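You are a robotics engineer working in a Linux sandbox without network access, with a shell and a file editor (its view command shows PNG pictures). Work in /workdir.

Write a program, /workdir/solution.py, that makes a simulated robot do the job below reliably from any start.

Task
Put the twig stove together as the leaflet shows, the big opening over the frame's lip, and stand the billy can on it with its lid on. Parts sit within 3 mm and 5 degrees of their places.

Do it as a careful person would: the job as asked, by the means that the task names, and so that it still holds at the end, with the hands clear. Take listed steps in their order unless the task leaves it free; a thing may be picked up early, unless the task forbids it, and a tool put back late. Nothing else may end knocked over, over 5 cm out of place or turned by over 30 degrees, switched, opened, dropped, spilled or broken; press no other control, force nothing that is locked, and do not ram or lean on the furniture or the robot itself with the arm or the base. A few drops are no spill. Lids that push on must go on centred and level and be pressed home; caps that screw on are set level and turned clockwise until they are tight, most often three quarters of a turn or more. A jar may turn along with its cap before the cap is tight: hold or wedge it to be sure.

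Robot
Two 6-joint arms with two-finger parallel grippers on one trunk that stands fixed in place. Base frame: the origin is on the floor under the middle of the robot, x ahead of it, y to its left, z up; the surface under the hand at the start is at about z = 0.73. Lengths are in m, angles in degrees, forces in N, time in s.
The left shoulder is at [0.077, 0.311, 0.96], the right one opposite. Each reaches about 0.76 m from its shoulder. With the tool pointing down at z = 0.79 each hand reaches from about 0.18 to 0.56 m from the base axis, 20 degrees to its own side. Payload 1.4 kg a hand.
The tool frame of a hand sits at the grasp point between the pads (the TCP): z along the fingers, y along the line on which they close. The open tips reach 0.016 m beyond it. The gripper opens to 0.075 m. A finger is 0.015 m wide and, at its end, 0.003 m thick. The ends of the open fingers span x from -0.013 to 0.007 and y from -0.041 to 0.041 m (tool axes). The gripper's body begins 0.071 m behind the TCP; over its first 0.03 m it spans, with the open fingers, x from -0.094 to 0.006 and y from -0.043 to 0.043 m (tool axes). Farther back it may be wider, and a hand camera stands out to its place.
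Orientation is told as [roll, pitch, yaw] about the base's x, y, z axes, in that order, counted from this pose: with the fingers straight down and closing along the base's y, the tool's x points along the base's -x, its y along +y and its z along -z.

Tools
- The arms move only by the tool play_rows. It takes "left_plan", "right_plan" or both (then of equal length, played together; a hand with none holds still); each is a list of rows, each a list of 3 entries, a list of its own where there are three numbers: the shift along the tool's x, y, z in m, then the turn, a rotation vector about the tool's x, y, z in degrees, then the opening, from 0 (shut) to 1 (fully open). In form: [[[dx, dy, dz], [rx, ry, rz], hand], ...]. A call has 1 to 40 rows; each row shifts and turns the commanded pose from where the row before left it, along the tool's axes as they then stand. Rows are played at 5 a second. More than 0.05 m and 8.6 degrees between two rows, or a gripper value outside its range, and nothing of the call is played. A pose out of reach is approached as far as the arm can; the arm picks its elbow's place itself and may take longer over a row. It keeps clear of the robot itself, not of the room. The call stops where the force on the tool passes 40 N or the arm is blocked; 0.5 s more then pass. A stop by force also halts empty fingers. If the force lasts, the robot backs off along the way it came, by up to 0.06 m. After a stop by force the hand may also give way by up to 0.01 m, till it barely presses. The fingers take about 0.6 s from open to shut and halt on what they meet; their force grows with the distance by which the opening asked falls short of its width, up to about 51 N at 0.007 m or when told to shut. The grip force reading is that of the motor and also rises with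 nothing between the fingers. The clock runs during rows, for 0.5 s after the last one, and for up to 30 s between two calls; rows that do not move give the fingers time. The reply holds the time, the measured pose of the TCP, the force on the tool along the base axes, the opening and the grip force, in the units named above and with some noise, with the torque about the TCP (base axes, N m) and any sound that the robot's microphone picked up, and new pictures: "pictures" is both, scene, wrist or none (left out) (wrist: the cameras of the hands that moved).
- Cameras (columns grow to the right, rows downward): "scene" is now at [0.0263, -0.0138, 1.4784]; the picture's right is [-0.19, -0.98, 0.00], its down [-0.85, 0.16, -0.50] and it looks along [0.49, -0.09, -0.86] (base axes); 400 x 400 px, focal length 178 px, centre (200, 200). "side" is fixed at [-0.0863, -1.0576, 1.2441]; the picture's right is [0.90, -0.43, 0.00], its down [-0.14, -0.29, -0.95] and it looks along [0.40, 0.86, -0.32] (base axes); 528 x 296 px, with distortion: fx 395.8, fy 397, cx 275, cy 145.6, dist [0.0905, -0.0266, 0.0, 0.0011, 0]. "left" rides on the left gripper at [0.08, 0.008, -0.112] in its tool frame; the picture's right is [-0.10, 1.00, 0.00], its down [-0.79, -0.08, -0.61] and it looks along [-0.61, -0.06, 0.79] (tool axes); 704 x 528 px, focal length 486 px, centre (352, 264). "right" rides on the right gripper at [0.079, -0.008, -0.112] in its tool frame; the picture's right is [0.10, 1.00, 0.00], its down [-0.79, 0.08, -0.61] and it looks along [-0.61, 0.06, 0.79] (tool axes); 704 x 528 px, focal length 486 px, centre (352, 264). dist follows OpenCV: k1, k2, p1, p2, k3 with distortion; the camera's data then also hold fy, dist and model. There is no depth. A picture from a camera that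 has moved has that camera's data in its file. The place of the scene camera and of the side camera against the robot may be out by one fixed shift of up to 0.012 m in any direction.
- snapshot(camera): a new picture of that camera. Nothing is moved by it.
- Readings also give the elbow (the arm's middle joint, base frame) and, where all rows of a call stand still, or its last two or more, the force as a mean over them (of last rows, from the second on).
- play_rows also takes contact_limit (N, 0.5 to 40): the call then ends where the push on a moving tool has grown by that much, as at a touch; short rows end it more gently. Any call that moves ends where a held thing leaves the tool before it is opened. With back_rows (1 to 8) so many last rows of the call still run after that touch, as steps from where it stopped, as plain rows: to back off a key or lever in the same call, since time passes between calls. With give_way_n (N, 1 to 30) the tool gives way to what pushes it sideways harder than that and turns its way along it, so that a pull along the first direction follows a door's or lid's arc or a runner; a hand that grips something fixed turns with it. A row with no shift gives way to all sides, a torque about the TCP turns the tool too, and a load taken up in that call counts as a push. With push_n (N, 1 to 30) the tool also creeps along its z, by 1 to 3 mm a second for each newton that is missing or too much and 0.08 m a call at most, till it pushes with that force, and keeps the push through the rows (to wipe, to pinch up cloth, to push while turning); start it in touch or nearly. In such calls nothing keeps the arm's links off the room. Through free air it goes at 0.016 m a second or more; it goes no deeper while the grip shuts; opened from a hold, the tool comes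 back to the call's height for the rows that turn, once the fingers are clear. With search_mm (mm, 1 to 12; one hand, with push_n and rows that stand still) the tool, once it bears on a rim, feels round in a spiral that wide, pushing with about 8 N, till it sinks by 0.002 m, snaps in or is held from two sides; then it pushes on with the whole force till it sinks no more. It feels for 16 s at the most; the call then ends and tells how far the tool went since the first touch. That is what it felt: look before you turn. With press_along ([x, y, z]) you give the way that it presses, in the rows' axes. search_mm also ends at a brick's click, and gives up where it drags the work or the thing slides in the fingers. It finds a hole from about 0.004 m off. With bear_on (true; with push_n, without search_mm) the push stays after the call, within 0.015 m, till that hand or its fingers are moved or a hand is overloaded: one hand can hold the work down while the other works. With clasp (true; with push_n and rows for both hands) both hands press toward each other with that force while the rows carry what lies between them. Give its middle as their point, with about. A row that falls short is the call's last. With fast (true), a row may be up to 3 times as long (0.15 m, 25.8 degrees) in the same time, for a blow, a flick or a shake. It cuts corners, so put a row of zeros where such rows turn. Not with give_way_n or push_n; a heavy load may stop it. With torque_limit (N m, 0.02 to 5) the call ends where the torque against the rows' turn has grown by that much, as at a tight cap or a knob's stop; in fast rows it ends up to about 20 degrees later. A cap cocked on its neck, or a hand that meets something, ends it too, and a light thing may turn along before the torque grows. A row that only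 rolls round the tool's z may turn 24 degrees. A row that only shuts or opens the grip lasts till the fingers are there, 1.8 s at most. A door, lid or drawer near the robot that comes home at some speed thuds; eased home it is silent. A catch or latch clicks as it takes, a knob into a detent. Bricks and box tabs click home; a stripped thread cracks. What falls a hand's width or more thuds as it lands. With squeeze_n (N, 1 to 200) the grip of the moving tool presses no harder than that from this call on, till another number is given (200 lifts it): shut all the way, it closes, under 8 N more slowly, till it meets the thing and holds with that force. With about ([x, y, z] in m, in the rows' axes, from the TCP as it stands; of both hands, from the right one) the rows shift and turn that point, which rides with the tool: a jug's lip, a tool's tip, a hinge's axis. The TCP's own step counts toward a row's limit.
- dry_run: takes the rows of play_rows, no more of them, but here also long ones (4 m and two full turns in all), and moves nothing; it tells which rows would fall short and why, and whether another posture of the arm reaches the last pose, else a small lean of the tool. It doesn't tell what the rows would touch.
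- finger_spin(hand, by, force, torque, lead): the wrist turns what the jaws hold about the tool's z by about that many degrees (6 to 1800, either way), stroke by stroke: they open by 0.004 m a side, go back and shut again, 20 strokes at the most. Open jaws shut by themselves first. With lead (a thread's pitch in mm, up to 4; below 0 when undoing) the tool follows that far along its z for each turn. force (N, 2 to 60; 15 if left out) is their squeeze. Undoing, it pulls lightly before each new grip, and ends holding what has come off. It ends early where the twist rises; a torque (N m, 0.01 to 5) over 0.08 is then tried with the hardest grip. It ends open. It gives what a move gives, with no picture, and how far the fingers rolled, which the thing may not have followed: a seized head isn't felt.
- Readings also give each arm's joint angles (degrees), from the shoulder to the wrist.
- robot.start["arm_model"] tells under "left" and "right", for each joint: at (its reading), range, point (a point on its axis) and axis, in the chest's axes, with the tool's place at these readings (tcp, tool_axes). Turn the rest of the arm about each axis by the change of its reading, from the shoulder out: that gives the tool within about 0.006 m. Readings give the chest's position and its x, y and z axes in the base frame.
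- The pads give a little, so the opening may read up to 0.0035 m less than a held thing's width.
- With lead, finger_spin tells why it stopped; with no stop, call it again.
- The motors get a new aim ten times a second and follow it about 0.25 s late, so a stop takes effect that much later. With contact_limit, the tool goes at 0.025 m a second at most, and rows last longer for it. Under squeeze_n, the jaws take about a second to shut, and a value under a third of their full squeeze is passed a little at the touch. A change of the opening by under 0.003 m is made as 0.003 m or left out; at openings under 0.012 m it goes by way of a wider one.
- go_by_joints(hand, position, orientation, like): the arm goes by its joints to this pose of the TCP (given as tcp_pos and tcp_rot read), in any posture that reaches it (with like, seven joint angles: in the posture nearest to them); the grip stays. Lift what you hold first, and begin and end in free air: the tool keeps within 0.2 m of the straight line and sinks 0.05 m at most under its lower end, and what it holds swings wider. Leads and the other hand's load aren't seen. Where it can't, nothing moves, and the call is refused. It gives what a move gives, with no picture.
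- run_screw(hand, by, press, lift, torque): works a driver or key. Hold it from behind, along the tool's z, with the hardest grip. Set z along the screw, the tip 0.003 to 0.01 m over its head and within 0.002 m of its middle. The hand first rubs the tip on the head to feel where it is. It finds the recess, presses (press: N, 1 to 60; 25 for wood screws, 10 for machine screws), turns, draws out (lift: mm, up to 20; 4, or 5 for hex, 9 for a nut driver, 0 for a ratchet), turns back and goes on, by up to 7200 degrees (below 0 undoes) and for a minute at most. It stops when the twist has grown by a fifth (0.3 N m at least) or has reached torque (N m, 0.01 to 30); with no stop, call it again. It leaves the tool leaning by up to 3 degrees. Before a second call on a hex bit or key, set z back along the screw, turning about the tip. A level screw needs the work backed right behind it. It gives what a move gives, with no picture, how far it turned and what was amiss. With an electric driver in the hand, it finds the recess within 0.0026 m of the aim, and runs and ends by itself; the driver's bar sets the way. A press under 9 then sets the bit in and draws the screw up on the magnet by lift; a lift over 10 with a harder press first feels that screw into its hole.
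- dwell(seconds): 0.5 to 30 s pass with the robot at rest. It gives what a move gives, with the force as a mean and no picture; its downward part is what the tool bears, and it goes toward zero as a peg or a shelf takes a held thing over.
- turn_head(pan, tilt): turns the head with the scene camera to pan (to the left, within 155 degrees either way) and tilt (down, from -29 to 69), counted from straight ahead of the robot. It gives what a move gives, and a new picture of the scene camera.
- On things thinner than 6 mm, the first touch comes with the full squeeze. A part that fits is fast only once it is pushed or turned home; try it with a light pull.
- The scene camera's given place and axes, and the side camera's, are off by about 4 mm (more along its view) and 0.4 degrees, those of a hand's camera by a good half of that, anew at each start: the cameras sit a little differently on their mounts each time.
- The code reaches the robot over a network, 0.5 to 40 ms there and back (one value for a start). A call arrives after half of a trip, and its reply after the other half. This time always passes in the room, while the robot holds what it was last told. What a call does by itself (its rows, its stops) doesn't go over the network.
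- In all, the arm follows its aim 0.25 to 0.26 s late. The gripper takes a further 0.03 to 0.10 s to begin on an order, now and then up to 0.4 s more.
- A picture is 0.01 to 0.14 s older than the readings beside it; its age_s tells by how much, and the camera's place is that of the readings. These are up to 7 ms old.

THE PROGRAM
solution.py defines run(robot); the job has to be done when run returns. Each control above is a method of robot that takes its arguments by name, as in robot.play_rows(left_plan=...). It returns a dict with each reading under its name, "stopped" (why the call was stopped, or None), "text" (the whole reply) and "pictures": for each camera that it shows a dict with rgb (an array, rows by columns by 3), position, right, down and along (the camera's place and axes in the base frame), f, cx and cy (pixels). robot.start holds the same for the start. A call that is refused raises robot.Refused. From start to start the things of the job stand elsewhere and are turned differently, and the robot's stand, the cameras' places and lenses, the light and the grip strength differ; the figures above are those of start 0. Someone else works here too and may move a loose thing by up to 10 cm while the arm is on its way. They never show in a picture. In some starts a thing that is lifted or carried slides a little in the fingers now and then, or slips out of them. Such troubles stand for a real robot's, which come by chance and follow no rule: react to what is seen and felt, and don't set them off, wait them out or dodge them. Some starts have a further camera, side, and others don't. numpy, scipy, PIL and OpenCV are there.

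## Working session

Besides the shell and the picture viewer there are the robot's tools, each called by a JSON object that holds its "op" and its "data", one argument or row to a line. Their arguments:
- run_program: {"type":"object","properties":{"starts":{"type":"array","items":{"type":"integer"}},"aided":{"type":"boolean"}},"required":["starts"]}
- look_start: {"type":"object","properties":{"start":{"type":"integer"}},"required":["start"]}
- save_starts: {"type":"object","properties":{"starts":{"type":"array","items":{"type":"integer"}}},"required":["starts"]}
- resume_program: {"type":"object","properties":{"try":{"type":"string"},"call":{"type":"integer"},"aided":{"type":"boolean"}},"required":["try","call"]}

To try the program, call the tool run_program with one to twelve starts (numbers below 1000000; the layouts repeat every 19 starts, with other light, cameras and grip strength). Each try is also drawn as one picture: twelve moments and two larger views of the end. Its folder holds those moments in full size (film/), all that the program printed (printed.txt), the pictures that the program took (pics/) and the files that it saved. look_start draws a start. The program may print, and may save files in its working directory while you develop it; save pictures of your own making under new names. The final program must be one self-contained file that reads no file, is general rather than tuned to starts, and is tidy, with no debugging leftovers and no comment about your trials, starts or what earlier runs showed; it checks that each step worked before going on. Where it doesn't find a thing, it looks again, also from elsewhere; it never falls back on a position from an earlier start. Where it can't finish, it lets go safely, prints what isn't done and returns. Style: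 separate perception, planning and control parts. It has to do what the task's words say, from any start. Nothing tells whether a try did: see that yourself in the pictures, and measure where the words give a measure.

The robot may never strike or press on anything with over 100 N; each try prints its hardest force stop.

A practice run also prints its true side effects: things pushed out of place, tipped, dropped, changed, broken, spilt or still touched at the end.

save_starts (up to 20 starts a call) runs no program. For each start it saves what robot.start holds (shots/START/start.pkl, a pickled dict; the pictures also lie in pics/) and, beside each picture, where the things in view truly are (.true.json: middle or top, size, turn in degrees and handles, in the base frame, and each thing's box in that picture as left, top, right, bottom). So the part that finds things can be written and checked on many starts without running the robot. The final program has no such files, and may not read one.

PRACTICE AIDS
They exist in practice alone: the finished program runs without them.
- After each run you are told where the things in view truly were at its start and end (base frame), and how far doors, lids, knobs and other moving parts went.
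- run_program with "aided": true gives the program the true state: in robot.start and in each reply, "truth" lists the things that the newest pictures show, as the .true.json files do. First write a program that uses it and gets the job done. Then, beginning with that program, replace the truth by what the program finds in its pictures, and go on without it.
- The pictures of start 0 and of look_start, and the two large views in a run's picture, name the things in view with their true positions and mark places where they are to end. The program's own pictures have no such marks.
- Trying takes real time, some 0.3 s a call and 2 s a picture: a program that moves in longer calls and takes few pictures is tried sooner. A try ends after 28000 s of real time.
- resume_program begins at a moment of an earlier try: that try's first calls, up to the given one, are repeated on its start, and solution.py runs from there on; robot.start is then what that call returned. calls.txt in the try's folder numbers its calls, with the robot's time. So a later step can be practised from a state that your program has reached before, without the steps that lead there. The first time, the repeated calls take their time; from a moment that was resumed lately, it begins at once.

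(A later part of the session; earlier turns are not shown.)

View /workdir/v/a.png

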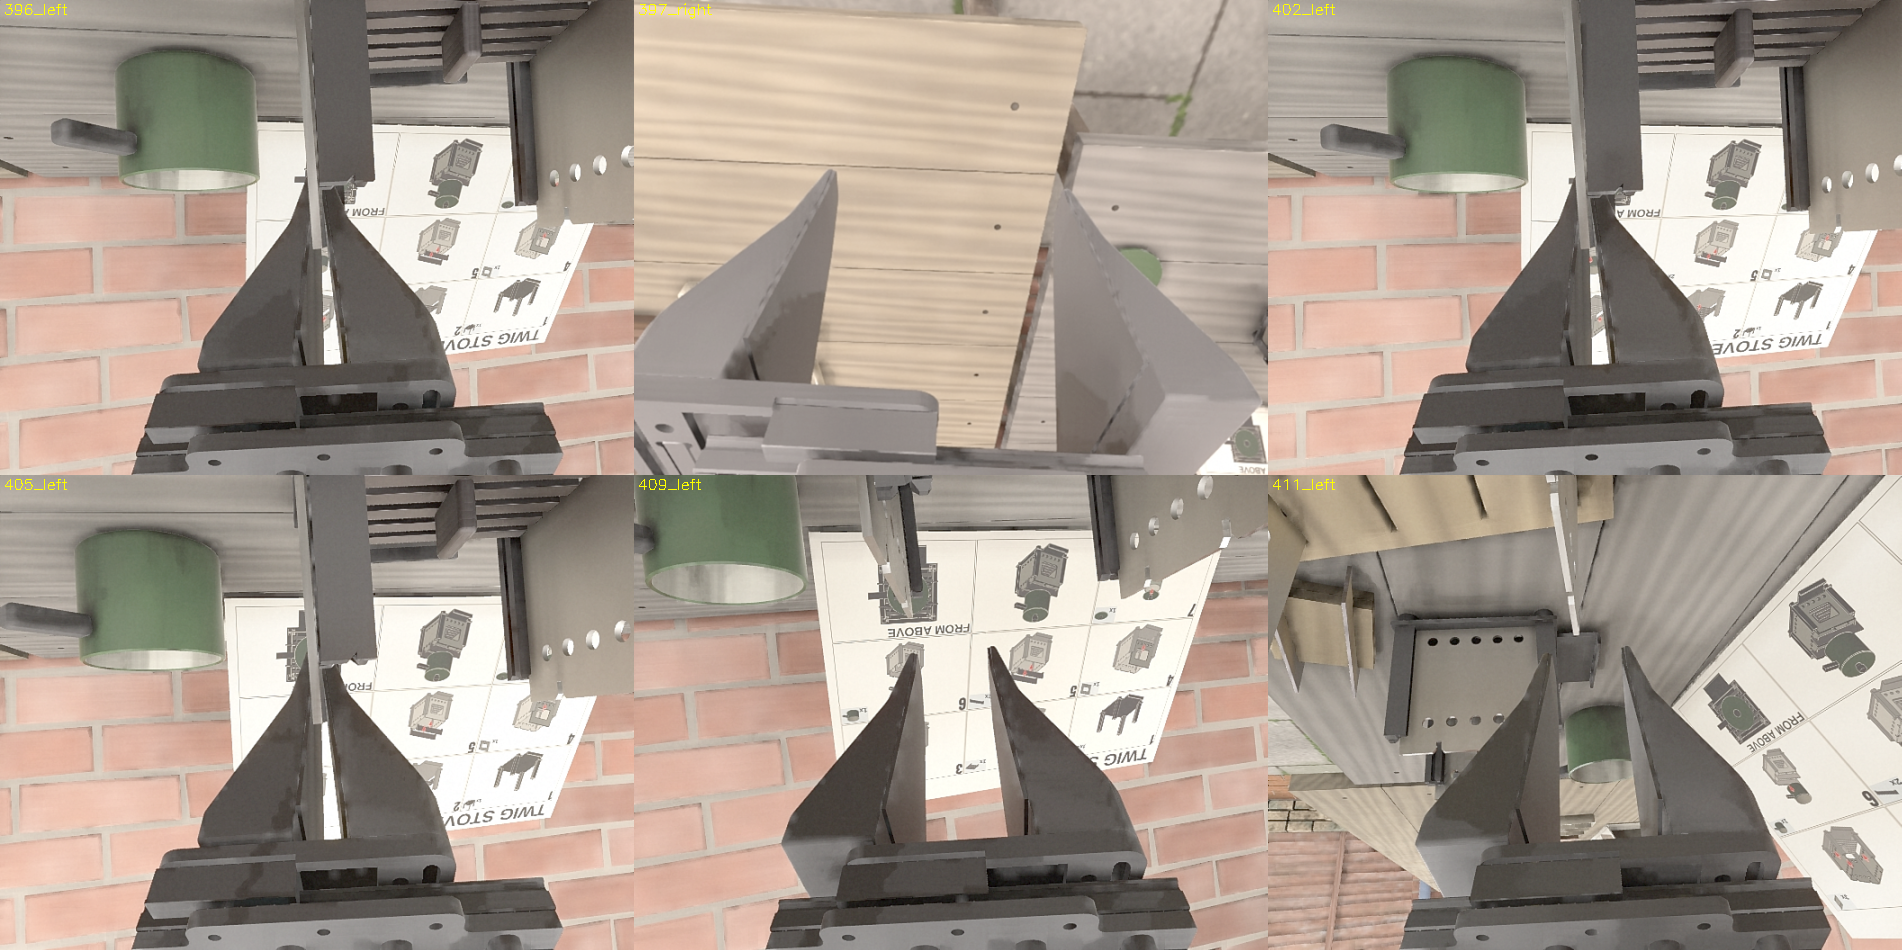

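```bash
cd /workdir; sed -n 1,330p src/07_plan.py
```

```text
# ======================================================================================================
# Planning: clearance and routes
# ======================================================================================================

ROUTE_MARGIN = 22 * MM
FAR_ENOUGH = 50 * MM
KIT_HEIGHT = 0.11
NEIGHBOUR_GAP = 0.165
MAP_CELL, MAP_CORNER, MAP_SIZE = 2 * MM, np.array([0.1, -0.6]), np.array([400, 600])
PARKED = {side: backward(side, shift(0.27, y, 1.0) @ TOOL_DOWN)[0] for side, y in ((LEFT, 0.42), (RIGHT, -0.42))}


class Patch:
    """The kit's own part of the bench. Beside and behind it stand other people's things and the leaflet."""

    def __init__(self, footprints, bare_to=0.0):
        points, middles = np.vstack(footprints), [(f[:, 1].min() + f[:, 1].max()) / 2 for f in footprints]
        sides, cells = ConvexHull(points).equations, MAP_CORNER + MAP_CELL * np.indices(MAP_SIZE).transpose(1, 2, 0)
        self.rim = 22 * MM - (cells @ sides[:, :2].T + sides[:, 2]).max(-1)
        left, right = max(max(middles) + NEIGHBOUR_GAP, bare_to) / MM, (min(middles) - NEIGHBOUR_GAP) / MM
        bench, back, wide = BENCH_Z / MM, points[:, 0].max() / MM + 15, (-2000, 2000)
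        self.surroundings = room = Shape()
        room.bulk((200, 2000), (left, 2000), (0, bench + 30))
        room.bulk((470, 2000), (left, 2000), (0, bench + 195))
        room.bulk((200, 2000), (right, -2000), (0, bench + 195))
        for height in range(0, 400, 50):
            room.bulk((back + 0.35 * height, 2000), wide, (0, bench + height + 50))
        room.bulk((-2000, 140), wide, (0, 900))                                        # the robot's stand
        room.bulk((-2000, 70), (-90, 90), (0, 2000))                                   # and its neck

    def room(self, solids, points):
        """How far points are, seen from above, from solids and from the patch's rim; below 0 beyond them."""
        def cells(places):
            return np.clip((places[..., :2] - MAP_CORNER) / MAP_CELL + 0.5, 0, MAP_SIZE - 1).astype(np.int32)

        free = np.ones(MAP_SIZE, np.uint8)
        for shape, place in solids:
            cv2.fillConvexPoly(free, cv2.convexHull(cells(apply(place, shape.points))[:, ::-1].copy()), 0)
        outside, inside = (cv2.distanceTransform(part, cv2.DIST_L2, 5) for part in (free, 1 - free))
        return np.minimum((outside - inside) * MAP_CELL, self.rim)[tuple(np.moveaxis(cells(points), -1, 0))]


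def distance_to(solids, points):
    """Distance of points from solids, which are (shape, pose), as far as it matters."""
    result = np.full(points.shape[:-1], 2.2 * FAR_ENOUGH)
    for shape, place in solids:
        local = apply(inverse(place), points.reshape(-1, 3)).reshape(points.shape)
        near = np.maximum(shape.points.min(0) - local, local - shape.points.max(0)).max(-1) < result
        result[near] = np.minimum(result[near], shape.distance(local[near]))
    return result


def solids_of(scene, but=()):
    return [(thing.shape, place) for thing, place in scene.items() if thing not in but]


class Space:
    """The room that one arm has among solids, at one opening of its fingers and with one load.

    The hand is meant to work near the close solids, so its distance from those counts fourfold.
    """

    def __init__(self, patch, arm, solids, opening, close=(), load=(), other_arm=None, floor=BENCH_Z):
        self.patch, self.arm, self.solids, self.opening = patch, arm, solids, opening
        self.close, self.load, self.other_arm, self.floor = close, load, other_arm, floor

    def clearance(self, joints):
        centres, radii = arm_balls(self.arm.side, joints, self.opening, self.load)
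        distance = np.minimum(distance_to(self.solids, centres), self.patch.surroundings.distance(centres))
        distance = np.minimum(distance, centres[..., 2] - self.floor)
        if self.other_arm:
            between = cdist(centres.reshape(-1, 3), self.other_arm[0]) - self.other_arm[1] - 15 * MM
            distance = np.minimum(distance, between.min(1).reshape(distance.shape))
        distance = np.minimum(distance - radii, 4 * (distance_to(self.close, centres) - radii))
        return np.minimum(distance.min(-1), FAR_ENOUGH)


def joint_line(side, a, b, step):
    """Postures from a (left out) to b, the hand moving by about step between them."""
    ends = forward(side, np.array([a, b])).tool[:, :3, 3]
    count = int(np.ceil((np.linalg.norm(ends[1] - ends[0]) + 0.2 * abs(b - a).max()) / step))
    return np.linspace(a, b, max(count, 1) + 1)[1:]


def plan_route(space, goal, random):
    """Corner postures of a short clear way to goal, or None: a lazily checked random roadmap."""
    arm, ends = space.arm, np.array([space.arm.joints, goal])
    tools, end_clearance = forward(arm.side, ends).tool, space.clearance(ends)

    def clear(joints):
        away = cdist(forward(arm.side, joints).tool[:, :3, 3], tools[:, :3, 3])
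        return space.clearance(joints) > np.minimum((end_clearance - 2 * MM + 0.15 * away).min(1), ROUTE_MARGIN)

    if clear(joint_line(arm.side, *ends, 8 * MM)).all():
        return [goal]
    rises = [raised(tool, height) for tool in tools for height in (0.02, 0.05, 0.09, 0.13, 0.18)]
    scattered = tools[np.arange(200) % 2] @ twist(random.normal(size=(200, 6)) * np.repeat([0, 10 * DEG], 3))
    scattered[:, :3, 3] += random.normal(size=(200, 3)) * (0.05, 0.07, 0.05) + (-0.03, 0, 0.07)
    joints, slack = arm.solve(np.vstack([rises, scattered]))
    nodes = np.vstack([joints[slack > 2], PARKED[arm.side]])
    nodes = np.vstack([ends, nodes[clear(nodes)]])
    tips = forward(arm.side, nodes).tool[:, :3, 3]
    cost, checked = cdist(tips, tips) + 0.15 * cdist(nodes, nodes) + 0.02, set()
    for _ in range(1000):
        towards_goal, way = dijkstra(cost, indices=1, return_predecessors=True)[1], [0]
        if towards_goal[0] < 0:
            break
        while way[-1] != 1:
            way.append(towards_goal[way[-1]])
        for a, b in zip(way, way[1:]):
            if (a, b) not in checked and not clear(joint_line(arm.side, nodes[a], nodes[b], 8 * MM)).all():
                cost[a, b] = cost[b, a] = 0
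                break
            checked.add((a, b))
        else:
            return nodes[way[1:]]
    return None


# ======================================================================================================
# Planning: grips, and which arm takes which part to which seat
# ======================================================================================================

Grips = namedtuple('Grips', 'tools tilts widths opening rise')
Step = namedtuple('Step', 'parts base seats fitting')
Fitting = namedtuple('Fitting', 'depth push leeway hang play')
Move = namedtuple('Move', 'merit arm part grip seat')

HOVER = 12 * MM
CAN_SWIVEL = 6                                       # degrees by which the can may turn in the fingers
THINNEST = 0.6 * MM                                  # of what the fingers may hold
AMPLE, PLENTY, GOOD, USABLE = 16, 12, 7, 1.5         # merits: a move's least slack, or clearance in mm


def grips(anchors, width, opening, rise, tilts=(-8, 0, 10, 20, 28, 36, 43, 50, 56)):
    """Tool poses in a thing's axes that pinch it across y at each anchor, from either end, at each tilt."""
    cases = list(itertools.product(anchors, (0, 180), tilts))
    tools = [anchor @ turn('z', flip) @ turn('y', -tilt) @ TOOL_DOWN @ shift(z=-PAD_MIDDLE)
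             for anchor, flip, tilt in cases]
    return Grips(np.array(tools), np.array([abs(tilt) for *_, tilt in cases]),
                 (max(THINNEST, (width - 4) * MM), (width + 4) * MM), opening * MM / FULL_OPENING, rise * MM)


PLATE_GRIPS = grips([shift(x * MM, 0, 87 * MM) for x in (-20, 0, 20)], width=2, opening=24, rise=34)
GRIPS = {
    FEED_PLATE: PLATE_GRIPS,
    VENT_PLATE: PLATE_GRIPS,
    GRATE: grips([shift(z=32 * MM) @ turn('z', 90)], width=6, opening=28, rise=30),
    BAR: grips([shift(z=22 * MM)], width=2, opening=22, rise=26),
    CAN: grips([turn('z', a) @ shift(0, 42.5 * MM, 57 * MM) for a in range(0, 360, 20)], width=5, opening=28, rise=34),
    LID: grips([shift(z=24 * MM) @ turn('z', a) for a in range(0, 180, 20)], width=19, opening=44, rise=30),
    FRAME: grips([turn('z', a) @ shift(52 * MM, 52 * MM, 58 * MM) @ turn('z', b)
                  for a in range(0, 360, 90) for b in (0, 90)], width=13, opening=40, rise=66),
}


def equal_turns(shape, any_turn=False):
    """The turns about its own axis in which a part may take its seat."""
    every = 20 if any_turn or not shape.symmetry else 360 // shape.symmetry
    return np.array([turn('z', angle) for angle in range(0, 360, every)])


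def lift_out(part, scene):
    """How far a part has to rise to be clear of what it stands in or on."""
    heights = np.arange(26, 130, 4) * MM
    points = apply(scene[part], part.shape.skeleton) + heights[:, None, None] * (0, 0, 1)
    below = [(part.parent.shape, scene[part.parent])] if part.parent in scene else []
    return heights[np.argmax(distance_to(below, points).min(1) > HOVER)]


def merits(arm, tools, heights, space=None):
    """The merit of each tool pose with the vertical way over it: reach, and clearance if a space is given."""
    joints, slack = arm.solve(tools[..., None, :, :] + [shift(z=height) - np.eye(4) for height in heights])
    merit = np.minimum(slack.min(-1), AMPLE)
    within = merit > 0
    if space and within.any():
        merit[within] = np.minimum(merit[within], space.clearance(joints[within]).min(-1) / MM)
    return merit


def nearness(sites):
    """By how much a site lowers merits: far out, the hands are less steady and the cameras see less."""
    return np.clip(1 - (sites[..., 0, 3] - 0.5) / 0.16, 0.35, 1)


class MovePlanner:
    """Rates the ways in which the arms can take parts to their seats in a scene, real or imagined."""

    def __init__(self, world, patch):
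        self.world, self.patch = world, patch

    def workspace(self, arm, part, solids, place):
        """The room for a hand that handles a part, close to the solids that stand at a place."""
        close, others = [], []
        for shape, at in solids:
            (close if np.linalg.norm((at - place)[:2, 3]) < 80 * MM else others).append((shape, at))
        return Space(self.patch, arm, others, GRIPS[part.shape].opening, close)

    def picks(self, arm, part, scene):
        """The grips in which an arm can take up a part, or the one in which it holds it, and their merits."""
        if part not in scene and part.parent is arm.tool:
            by_edges = part.shape.sheet and abs(part.local[1, 1]) < 0.7
            return inverse(part.local)[None], np.array([-1 if by_edges else AMPLE])
        if part not in scene:
            return np.zeros((0, 4, 4)), np.zeros(0)
        options = GRIPS[part.shape]
        heights = np.linspace(0, max(options.rise, lift_out(part, scene)), 3)
        space = self.workspace(arm, part, solids_of(scene), scene[part.root])
        merit = merits(arm, scene[part] @ options.tools, heights, space)
        merit = np.minimum(merit, AMPLE - 0.002 * options.tilts ** 2)
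        return options.tools[merit > 0], merit[merit > 0]

    def ease(self, part, scene, count):
        """The mean merit of so many of the best grips on a part, since a seat may suit only some of them."""
        merit = np.concatenate([self.picks(arm, part, scene)[1] for arm in self.world.arms])
        return np.sort(merit)[-count:].sum() / count

    def moves(self, step, scene, any_turn=False):
        """The best way to share out a step's parts among its seats, as a list of moves."""
        table = {}
        for part in step.parts:
            picks = {arm: self.picks(arm, part, scene) for arm in self.world.arms}
            for k in range(len(step.seats)):
                table[part, k] = max((self.move(arm, part, picks[arm], step, k, scene, any_turn) for arm in picks),
                                     key=lambda move: move.merit)
        choices = [[table[pair] for pair in zip(step.parts, order)]
                   for order in itertools.permutations(range(len(step.seats)))]
        return max(choices, key=lambda moves: min(m.merit for m in moves) + 0.1 * sum(m.merit for m in moves))

    def move(self, arm, part, picks, step, k, scene, any_turn=False):
        """The best way for an arm to take a part, in one of these grips, to a step's seat number k."""
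        (tools, picking), base = picks, scene[step.base]
        if not len(tools):
            return Move(-100, arm, part, None, step.seats[k])
        seats = step.seats[k] @ equal_turns(part.shape, any_turn and part.shape is CAN)
        placing = (base @ seats[:, None] @ tools).reshape(-1, 4, 4)
        heights = np.linspace(0, max(step.fitting.depth + HOVER, GRIPS[part.shape].rise), 4)
        reach = np.minimum(merits(arm, placing, heights), np.tile(picking, len(seats)))
        if part.shape is CAN and part in scene:
            within = reach > 0
            for angle in (-CAN_SWIVEL, CAN_SWIVEL):
                swivelled = (base @ seats[:, None] @ turn('z', angle) @ tools).reshape(-1, 4, 4)[within]
                reach[within] = np.clip(merits(arm, swivelled, heights) + 4, reach[within] / 3, reach[within])
        best = np.argsort(-reach)[:40]
        beside = [(part.shape, base @ seat) for seat in step.seats[:k] + step.seats[k + 1:]]
        space = self.workspace(arm, part, solids_of(scene, [part]) + beside, base)
        merit = np.minimum(reach[best], merits(arm, placing[best], heights, space))
        turned, grip = divmod(best[merit.argmax()], len(tools))
        return Move(merit.max(), arm, part, tools[grip], seats[turned])

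    def needs_both_hands(self, part, step, scene):
        """Whether a sheet can be seated, but in none of the grips in which it can be taken from its holder."""
        scene, tools = {**scene, part: part.holder.pose @ part.home}, GRIPS[part.shape].tools

        def best(picks):
            return max(self.move(arm, part, picks(arm), step, k, scene).merit
                       for arm in self.world.arms for k in range(len(step.seats)))

        return best(lambda arm: self.picks(arm, part, scene)) <= 0 < best(lambda _: (tools, np.full(len(tools), AMPLE)))

    def rehearse(self, steps, scene, enough=0.0):
        """The least merit of all moves of these steps; the count ends once it is under enough."""
        scene, least, share = dict(scene), AMPLE, nearness(scene[steps[0].base])
        for step in steps:
            for move in self.moves(step, scene, any_turn=True):
                scene[move.part], least = scene[step.base] @ move.seat, min(least, share * move.merit)
            if least < enough:
                break
        return least

    def reach(self, step, scene, bases):
        """By reach alone, a step's merit for each of many places of its base."""
        table = np.full((len(step.parts), len(step.seats), len(bases)), -1.0)
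        scene = {thing: scene[thing] for thing in scene if thing.root in [part.root for part in step.parts]}
        for arm in self.world.arms:
            picks = [self.picks(arm, part, scene) for part in step.parts]
            tools = np.vstack([tools for tools, _ in picks])
            if not len(tools):
                continue
            tools, index = np.unique(tools, axis=0, return_inverse=True)
            shares = np.split(index.ravel(), np.cumsum([len(picking) for _, picking in picks]))
            for (k, seat), turned in itertools.product(enumerate(step.seats), equal_turns(step.parts[0].shape)):
                near = np.linalg.norm((bases @ seat)[:, :2, 3] - SHOULDER[arm.side][:2], axis=1) < 0.68
                placing = merits(arm, bases[near, None] @ (seat @ turned @ tools), [step.fitting.depth + HOVER])
                for row, share, (_, picking) in zip(table[:, k], shares, picks):
                    row[near] = np.maximum(row[near], np.minimum(placing[:, share], picking).max(1, initial=-1))
        return np.max([table[range(len(order)), order].min(0)
                       for order in itertools.permutations(range(len(step.seats)))], 0)


# ======================================================================================================
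# Planning: shifting things on the bench, so that the arms reach them
# ======================================================================================================

Stroke = namedtuple('Stroke', 'merit arm thing handle grip goal')

BENCH_MARGIN, SHORTEST_STROKE = 7 * MM, 11 * MM
HOLDER_LEEWAY, HOLDER_TURN = 36 * MM, 18
WAY_COST, STROKE_COST = 20, 1.5                      # in merit: of each metre of sliding, and of each stroke


def spots(places):
    """Coordinates of places on the bench in which distances tell how far a thing's rim has to slide."""
    return np.concatenate([places[..., :2, 3], 0.07 * places[..., :2, 0]], -1)


def keeps_clear(room, way):
    """Whether there is room enough after so long a way; near its start (the first) it may be as tight as there."""
    return room > np.minimum(BENCH_MARGIN, room[0] - 3 * MM + 0.3 * way)


class BenchPlanner(MovePlanner):
    """Finds better places for things on the bench, and the strokes that take them there."""

    def imagined(self, thing, place, scene):
        """The scene with a thing, and all that it carries, at another place."""
        change = place @ inverse(scene[thing])
        return {**scene, **{member: change @ scene[member] for member in self.world.family(thing)}}

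    def room_for(self, thing, places, scene):
        """Clearance of a thing at these places from the other things and from the patch's rim."""
        group = self.world.family(thing)
        points = np.vstack([apply(at, shape.skeleton) for shape, at in self.world.members(group)] + [np.zeros(3)])
        points = points[np.unique(np.round(points[:, :2] / (5 * MM)), axis=0, return_index=True)[1]]
        return self.patch.room(solids_of(scene, group), apply(places, points)).min(-1)

    def places_around(self, thing, centre, reach, spacing, turns, scene, margin=BENCH_MARGIN):
        """Free places for a thing on a grid around centre."""
```

```bash
cd /workdir; sed -n 330,550p src/07_plan.py; cat dev/lib.py; cat dev/hook2.py | head -40; cat runs/041_start168/pics/397_right.json | head -c 1200
```

```text
        """Free places for a thing on a grid around centre."""
        offsets = np.arange(-(reach // spacing), reach // spacing + 1) * spacing
        x, y, yaw = (axis.ravel() for axis in np.meshgrid(offsets, offsets, turns))
        x, y, yaw = np.array([x + centre[0, 3], y + centre[1, 3], yaw + yaw_of(centre)])[:, np.hypot(x, y) <= reach]
        places = twist(np.column_stack([x, y, 0 * x + BENCH_Z, 0 * x, 0 * x, yaw * DEG]))
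        return places[self.room_for(thing, places, scene) > margin]

    def stroke(self, thing, goal, scene):
        """The best way for a free hand to slide a thing straight to goal, or None."""
        group = self.world.family(thing)
        path = np.vstack([[scene[thing]], line(scene[thing], goal, 10)])
        way = np.linalg.norm(spots(path) - spots(path[0]), axis=1)
        if not keeps_clear(self.room_for(thing, path, scene) + 2 * MM, way).all():
            return None
        handles = [member for member in group if member.shape in GRIPS
                   and (member is thing or thing.shape is REST or member.shape in (FEED_PLATE, VENT_PLATE))]
        found = []
        for arm, handle in itertools.product(self.world.arms, handles):
            tools, merit = self.picks(arm, handle, scene)
            if self.world.held(arm) or not len(tools):
                continue
            options, grip = GRIPS[handle.shape], inverse(scene[thing]) @ scene[handle] @ tools
            on_the_way = Space(self.patch, arm, solids_of(scene, group), options.opening)
            merit = np.minimum(merit, merits(arm, path[:, None] @ grip, [0], on_the_way).min(0))
            merit = np.minimum(merit, merits(arm, goal @ grip, [0, options.rise / 2, options.rise], on_the_way))
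            merit -= 3 * (handle is not thing)
            found.append(Stroke(merit.max(), arm, thing, handle, tools[merit.argmax()], goal))
        return max((stroke for stroke in found if stroke.merit > USABLE), key=lambda s: s.merit, default=None)

    def better_place(self, thing, worth, scene, turns=(0,)):
        """The stroke that does most for the worth of a scene by shifting a thing, or None. Holders stay near home."""
        if thing.shape in GRIPS:
            price, places = WAY_COST, self.places_around(thing, scene[thing], 0.2, 40 * MM, turns, scene)
        else:
            price, places = 3 * WAY_COST, self.places_around(thing, thing.home, HOLDER_LEEWAY, HOLDER_LEEWAY / 3.01,
                                                             np.linspace(-HOLDER_TURN, HOLDER_TURN, 5), scene)
        ways = np.linalg.norm(spots(places) - spots(scene[thing]), axis=1)
        costs = np.where(ways > SHORTEST_STROKE, STROKE_COST + price * ways, np.inf)
        now = worth(scene)
        best, chosen = now if now > USABLE else -np.inf, None
        for k in np.argsort(costs)[:300]:
            if PLENTY - costs[k] <= best:
                break
            value = min(worth(self.imagined(thing, places[k], scene)), PLENTY)
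            stroke = self.stroke(thing, places[k], scene) if value > max(best + costs[k], USABLE) else None
            if stroke:
                best, chosen = value - costs[k], stroke
        return chosen

    def nearer_place(self, move, step, scene):
        """A stroke that makes a loose part's move easier. If none makes it possible, one that offers more grips."""
        turns = np.arange(-150, 151, 30) if move.part.shape.symmetry else [0]
        stroke = self.better_place(move.part, lambda imagined: self.moves(step, imagined)[0].merit, scene, turns)
        if stroke is None and move.merit < 0:
            return self.better_place(move.part, lambda imagined: self.ease(move.part, imagined, 60), scene)
        return stroke

    def free_place(self, arm, part, grip, scene):
        """The merit of putting a part down in this grip, and the free place on the bench for it, near its home."""
        places = self.places_around(part, part.home, 0.5, 20 * MM, np.arange(-180, 180, 30), scene)
        options = GRIPS[part.shape]
        space = Space(self.patch, arm, solids_of(scene, [part]), options.opening)
        merit = merits(arm, places @ grip, [0, options.rise], space)
        if not (merit > 0).any():
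            return -1, None
        costs = 2 * WAY_COST * np.linalg.norm(spots(places) - spots(part.home), axis=1)
        best = np.argmax(np.where(merit > 0, merit - costs, -np.inf))
        return merit[best], places[best]


class SitePlanner:
    """Finds the frame a site at which the arms reach the seats of some steps, and a way to slide it there."""

    def __init__(self, planner, frame, steps, scene):
        self.planner, self.frame, self.steps = planner, frame, steps
        margin = min(BENCH_MARGIN, planner.room_for(frame, scene[frame][None], {})[0] - 3 * MM)
        sites = planner.places_around(frame, scene[frame], 0.3, 14 * MM, np.arange(-180, 180, 12), {}, margin)
        self.places = np.vstack([[scene[frame]], sites])
        tree = KDTree(spots(self.places))
        self.links = tree.sparse_distance_matrix(tree, 21 * MM, output_type='coo_matrix').tocsr()
        self.apart = np.linalg.norm(tree.data - tree.data[0], axis=1)
        self.reach = np.full(len(self.places), float(AMPLE))
        for step in steps:
            if step.base is frame and step.parts[0].shape is not CAN:
                usable = self.reach > USABLE
                self.reach[usable] = np.minimum(self.reach[usable], planner.reach(step, scene, self.places[usable]))
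        self.reach *= nearness(self.places)

    def _ways(self, scene):
        """For each site the cost of the way there, and the site before it on that way."""
        free = keeps_clear(self.planner.room_for(self.frame, self.places, scene), self.apart)
        lengths, before = dijkstra(self.links.multiply(np.where(free, 1, 1000)), indices=0, limit=1,
                                   return_predecessors=True)
        return np.where(self.reach > USABLE, WAY_COST * lengths, np.inf), before

    def _strokes(self, site, before, scene):
        """The strokes, three at most, that take the frame along the way to a site; none if there are no such."""
        way, strokes = [], []
        while site > 0:
            way, site = way + [site], before[site]
        while way and len(strokes) < 3:
            tries = ((k, self.planner.stroke(self.frame, self.places[way[k]], scene)) for k in range(0, len(way), 2))
            left, stroke = next((pair for pair in tries if pair[1]), (0, None))
            if not stroke:
                return []
            way, strokes = way[:left], strokes + [stroke]
            scene = self.planner.imagined(self.frame, stroke.goal, scene)
        return [] if way else strokes

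    def promise(self, scene):
        """By reach alone, the merit of the best site that the things of a scene leave open, less part of its cost."""
        return (self.reach - self._ways(scene)[0] / 3).max()

    def best(self, scene):
        """The merit of the best site in a scene, and the first stroke towards it."""
        costs, before = self._ways(scene)
        score, merit, first = -100, -100, None
        for k in np.argsort(costs - self.reach)[:80]:
            if self.reach[k] - costs[k] < score + 0.5:
                break
            needed = max(USABLE, score + costs[k])
            exact = self.planner.rehearse(self.steps, self.planner.imagined(self.frame, self.places[k], scene), needed)
            strokes = self._strokes(k, before, scene) if exact > needed else []
            if strokes and exact - STROKE_COST * (len(strokes) - 1) > needed:
                score, merit, first = exact - costs[k] - STROKE_COST * (len(strokes) - 1), exact, strokes[0]
        return merit, first

    def plan(self, scene, movable):
        """The same, but if no good site is open, the first stroke may take another thing out of the way."""
        merit, first = self.best(scene)
        for thing in movable:
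            stroke = self.planner.better_place(thing, self.promise, scene) if merit < GOOD else None
            if stroke:
                cleared = self.best(self.planner.imagined(thing, stroke.goal, scene))[0]
                if cleared > max(merit + STROKE_COST, USABLE):
                    merit, first = cleared, stroke
        return merit, first


# ======================================================================================================
# Planning: where a hand camera should look from
# ======================================================================================================

View = namedtuple('View', 'worth arm joints')


def live_space(world, patch, arm, opening=None, other_postures=()):
    """The room that an arm has now. While a thing is lost, that is only what lies above the kit."""
    other = world.other(arm)
    floor = BENCH_Z + KIT_HEIGHT * any(thing.lost for thing in world.things)
    centres, radii = arm_balls(other.side, np.array([other.joints, *other_postures]), other.opening, world.load(other))
    return Space(patch, arm, solids_of(world.scene()), arm.opening if opening is None else opening,
                 load=world.load(arm), other_arm=(centres.reshape(-1, 3), np.tile(radii, len(centres))), floor=floor)


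class ViewPlanner:
    """Draws camera poses that an arm can take around a point, and rates what they would show."""

    def __init__(self, world, space, random):
        self.world, self.space, self.arm, self.random = world, space, space.arm, random

    def _poses(self, middle, distances, elevations, avoid):
        count = 5000
        azimuth, roll = self.random.uniform(-np.pi, np.pi, (2, count))
        angles = np.column_stack([azimuth, np.pi / 2 + self.random.uniform(*elevations, count) * DEG, roll])
        cameras = np.tile(np.eye(4), (count, 1, 1))
        cameras[:, :3, :3] = Rotation.from_euler('ZYZ', angles).as_matrix()
        cameras[:, :3, 3] = middle - cameras[:, :3, 2] * self.random.uniform(*distances, (count, 1))
        cameras = cameras @ turn('x', -9)
        joints, slack = self.arm.solve(cameras @ inverse(self.arm.camera.local))
        keep = slack > 8
        for place in avoid:
            keep &= np.linalg.norm(cameras[:, :3, 3] - place, axis=1) > 0.08
        cameras, joints = cameras[keep][:400], joints[keep][:400]
        keep = self.space.clearance(joints) > 30 * MM if len(joints) else []
        return list(zip(cameras[keep], joints[keep]))[:50]

    def _ranked(self, poses, worth):
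        views = [View(worth(camera) - 0.02 * abs(joints - self.arm.joints).max(), self.arm, joints)
                 for camera, joints in poses]
        return sorted(views, key=lambda view: -view.worth)

    def whole(self, thing, avoid):
        """Views, best first, that show all of a thing; on the bench, however it is turned.

        A lip or a handle shows best from steeply above.
        """
        group, halo = self.world.family(thing), Shape()
        points = np.vstack([apply(at, shape.skeleton) for shape, at in self.world.members(group)])
        radius, height = np.hypot(*points[:, :2].T).max(), points[:, 2].max()
        halo.circle((0, 0, 0), radius / MM)
        halo.circle((0, 0, height / MM), 0.7 * radius / MM)
        middle = apply(thing.pose, np.array([0, 0, height / 3]))

        def worth(camera):
            if thing.on_bench and not thing.fallen:
                share = len(self.world.shown(self.arm, camera, group, [(halo, np.eye(4))]).points) / len(halo.points)
            else:
                share = 3 * len(self.world.shown(self.arm, camera, group).points) / len(thing.shape.points)
            distance = np.linalg.norm(camera[:3, 3] - middle)
            steepness = (camera[2, 3] - middle[2]) / distance
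            return share - thing.edge_on(camera) - distance + bool(thing.shape.mark) * steepness

        near = self._poses(middle, (0.17 + radius, 0.27 + radius), (32, 75), avoid)
        return self._ranked(near or self._poses(middle, (0.2 + radius, 0.42 + radius), (15, 75), avoid), worth)

    def fitting(self, part, base):
        """Views, best first, that tell where a part is against its base."""
        lever = np.diag([1, 1, 0.3, 0.05 ** 2, 0.05 ** 2, 0.05 ** 2 * bool(part.shape.symmetry)])

        def doubt(camera, thing):
            slopes = self.world.shown(self.arm, camera, [thing]).slopes
            usable = len(slopes) > 2 * FEWEST_POINTS and not thing.edge_on(camera)
            information = edge_information(slopes, np.full(len(slopes), 0.15 * usable))[0]
            return np.linalg.inv(information + np.linalg.inv(spread(4, 4)))

        def worth(camera):
            return -np.sqrt(np.trace((doubt(camera, part) + doubt(camera, base)) @ lever)) / MM

        middle = part.pose[:3, 3] * (1, 1, 0) + (0, 0, (3 * part.pose[2, 3] + base.pose[2, 3]) / 4)
        return self._ranked(self._poses(middle, (0.22, 0.36), (15, 60), ()), worth)
import glob,sys,time,pickle
sys.path.insert(0,'/workdir/dev')
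import mont
for _f in sorted(glob.glob('/workdir/src/0*.py')): exec(compile(open(_f).read(),_f,'exec'))
np.set_printoptions(suppress=True,precision=3,linewidth=170)
def rd(r,h): return pose(Rotation.from_euler('xyz',r[h+'_tcp_rot'],degrees=True).as_matrix(),r[h+'_tcp_pos'])@TOOL_DOWN
def overlay(pic,free,items,s=2,blocked=lambda p:np.zeros(len(p),bool)):
    im=cv2.resize(mont.bright(pic['rgb']),None,fx=s,fy=s,interpolation=cv2.INTER_CUBIC)
    for place,members in items:
        e=visible_edges(pic,free,place,members,blocked)
        for u,k in zip(e.pixels,e.normals):
            t=np.array([-k[1],k[0]]);a=((u+t+.5)*s-.5)*16;b=((u-t+.5)*s-.5)*16
            cv2.line(im,tuple(map(int,a)),tuple(map(int,b)),(255,0,0),1,cv2.LINE_AA,4)
    return im
OFF={'stove frame':(0,-.018),'billy can':(.0205,0),'feed plate':(0,-.0769)}
def truth_pose(t): 
    return on_bench(*t['centre'][:2],t['yaw'])@shift(*(-np.array(OFF.get(t['name'],(0,0)))))
I4=np.eye(4)
GROUP={'stove frame':[(FRAME,I4)],'fire grate':[(GRATE,I4)],'billy can':[(CAN,I4)],'billy lid':[(LID,I4)],
 'plate holder':[(RACK,I4)]+[(VENT_PLATE if k else FEED_PLATE,RACK_SLOTS[k]) for k in range(4)],'bar rest':[(REST,I4)]+[(BAR,s) for s in REST_SLOTS]}

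# ---- drop tests: a sheet is let fall on purpose; the state can be saved and taken up again ----
import json, os, re
CFG = json.load(open('/workdir/dev/cfg.json'))
START = int(re.search(r'start(\d+)', os.getcwd()).group(1))
CALLS = [0]; PICKED = []; ARMED = [None]; BUILDER = [None]
def dump_state(B, name='state.pkl'):
    W, K = B.world, B.kit; bodies = list(W.index)
    seat_id = lambda p, q: next(k for k, s in enumerate(K.step_of(p).seats) if s is q)
    pickle.dump(dict(cov=W.covariance, calls=CALLS[0],
        arms=[dict(read=a.read, errors=a.errors, opening=a.opening, mount=a.mount, tool=a.tool.local, camera=a.camera.local, lens=a.lens,
                   drive={k: v for k, v in vars(B.pilot.drives[a]).items() if k in ('command', 'aim', 'bias', 'width')}) for a in W.arms],
        things=[(None if t.parent is None else bodies.index(t.parent), t.local, t.lost, t.home) for t in K.things],
        seats={K.things.index(p): seat_id(p, q) for p, q in B.seats.items()}, patch=PATCH[0]), open(name, 'wb'))
    say('STATE saved at call', CALLS[0])
def load_state(B, path):
    S = pickle.load(open(path, 'rb')); W, K = B.world, B.kit; bodies = list(W.index)
    W.covariance[:] = S['cov']
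    for a, s in zip(W.arms, S['arms']):
        a.read, a.errors, a.opening, a.mount, a.tool.local, a.camera.local, a.lens = (s[k] for k in ('read', 'errors', 'opening', 'mount', 'tool', 'camera', 'lens'))
        a.correct(0); vars(B.pilot.drives[a]).update(s['drive'])
    for t, (p, local, lost, home) in zip(K.things, S['things']):
        t.parent, t.local, t.lost, t.home = None if p is None else bodies[p], local, lost, home; t.grip = inverse(local)
    for p, k in S['seats'].items(): B.seats[K.things[p]] = K.step_of(K.things[p]).seats[k]
    B.pilot.patch = Patch(*S['patch']); B.planner = BenchPlanner(W, B.pilot.patch)
PATCH = [None]; _pi = Patch.__init__
def pi(self, *a): PATCH[0] = a; _pi(self, *a)
Patch.__init__ = pi
_ga = Spy.__getattr__
def ga(self, n):
    g = _ga(self, n)
    def h(**k): CALLS[0] += 1; return g(**k)
    return h
Spy.__getattr__ = ga
_bi = Builder.__init__
def bi(self, robot):
    BUILDER[0] = self
    if CFG.get('resume'):
        start = robot.start; robot.start = pickle.load(open('/workdir/shots/0/start.pkl', 'rb')); _bi(self, robot); robot.start = start
        load_state(self, CFG['resume'][str(START)])
{"position": [0.1826, -0.4351, 1.1198], "right": [-0.0964, 0.9953, 0.0155], "down": [0.8438, 0.0735, 0.5316], "along": [0.5279, 0.0643, -0.8469], "f": 486.1, "cx": 352.0, "cy": 264.0, "age_s": 0.067}
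```

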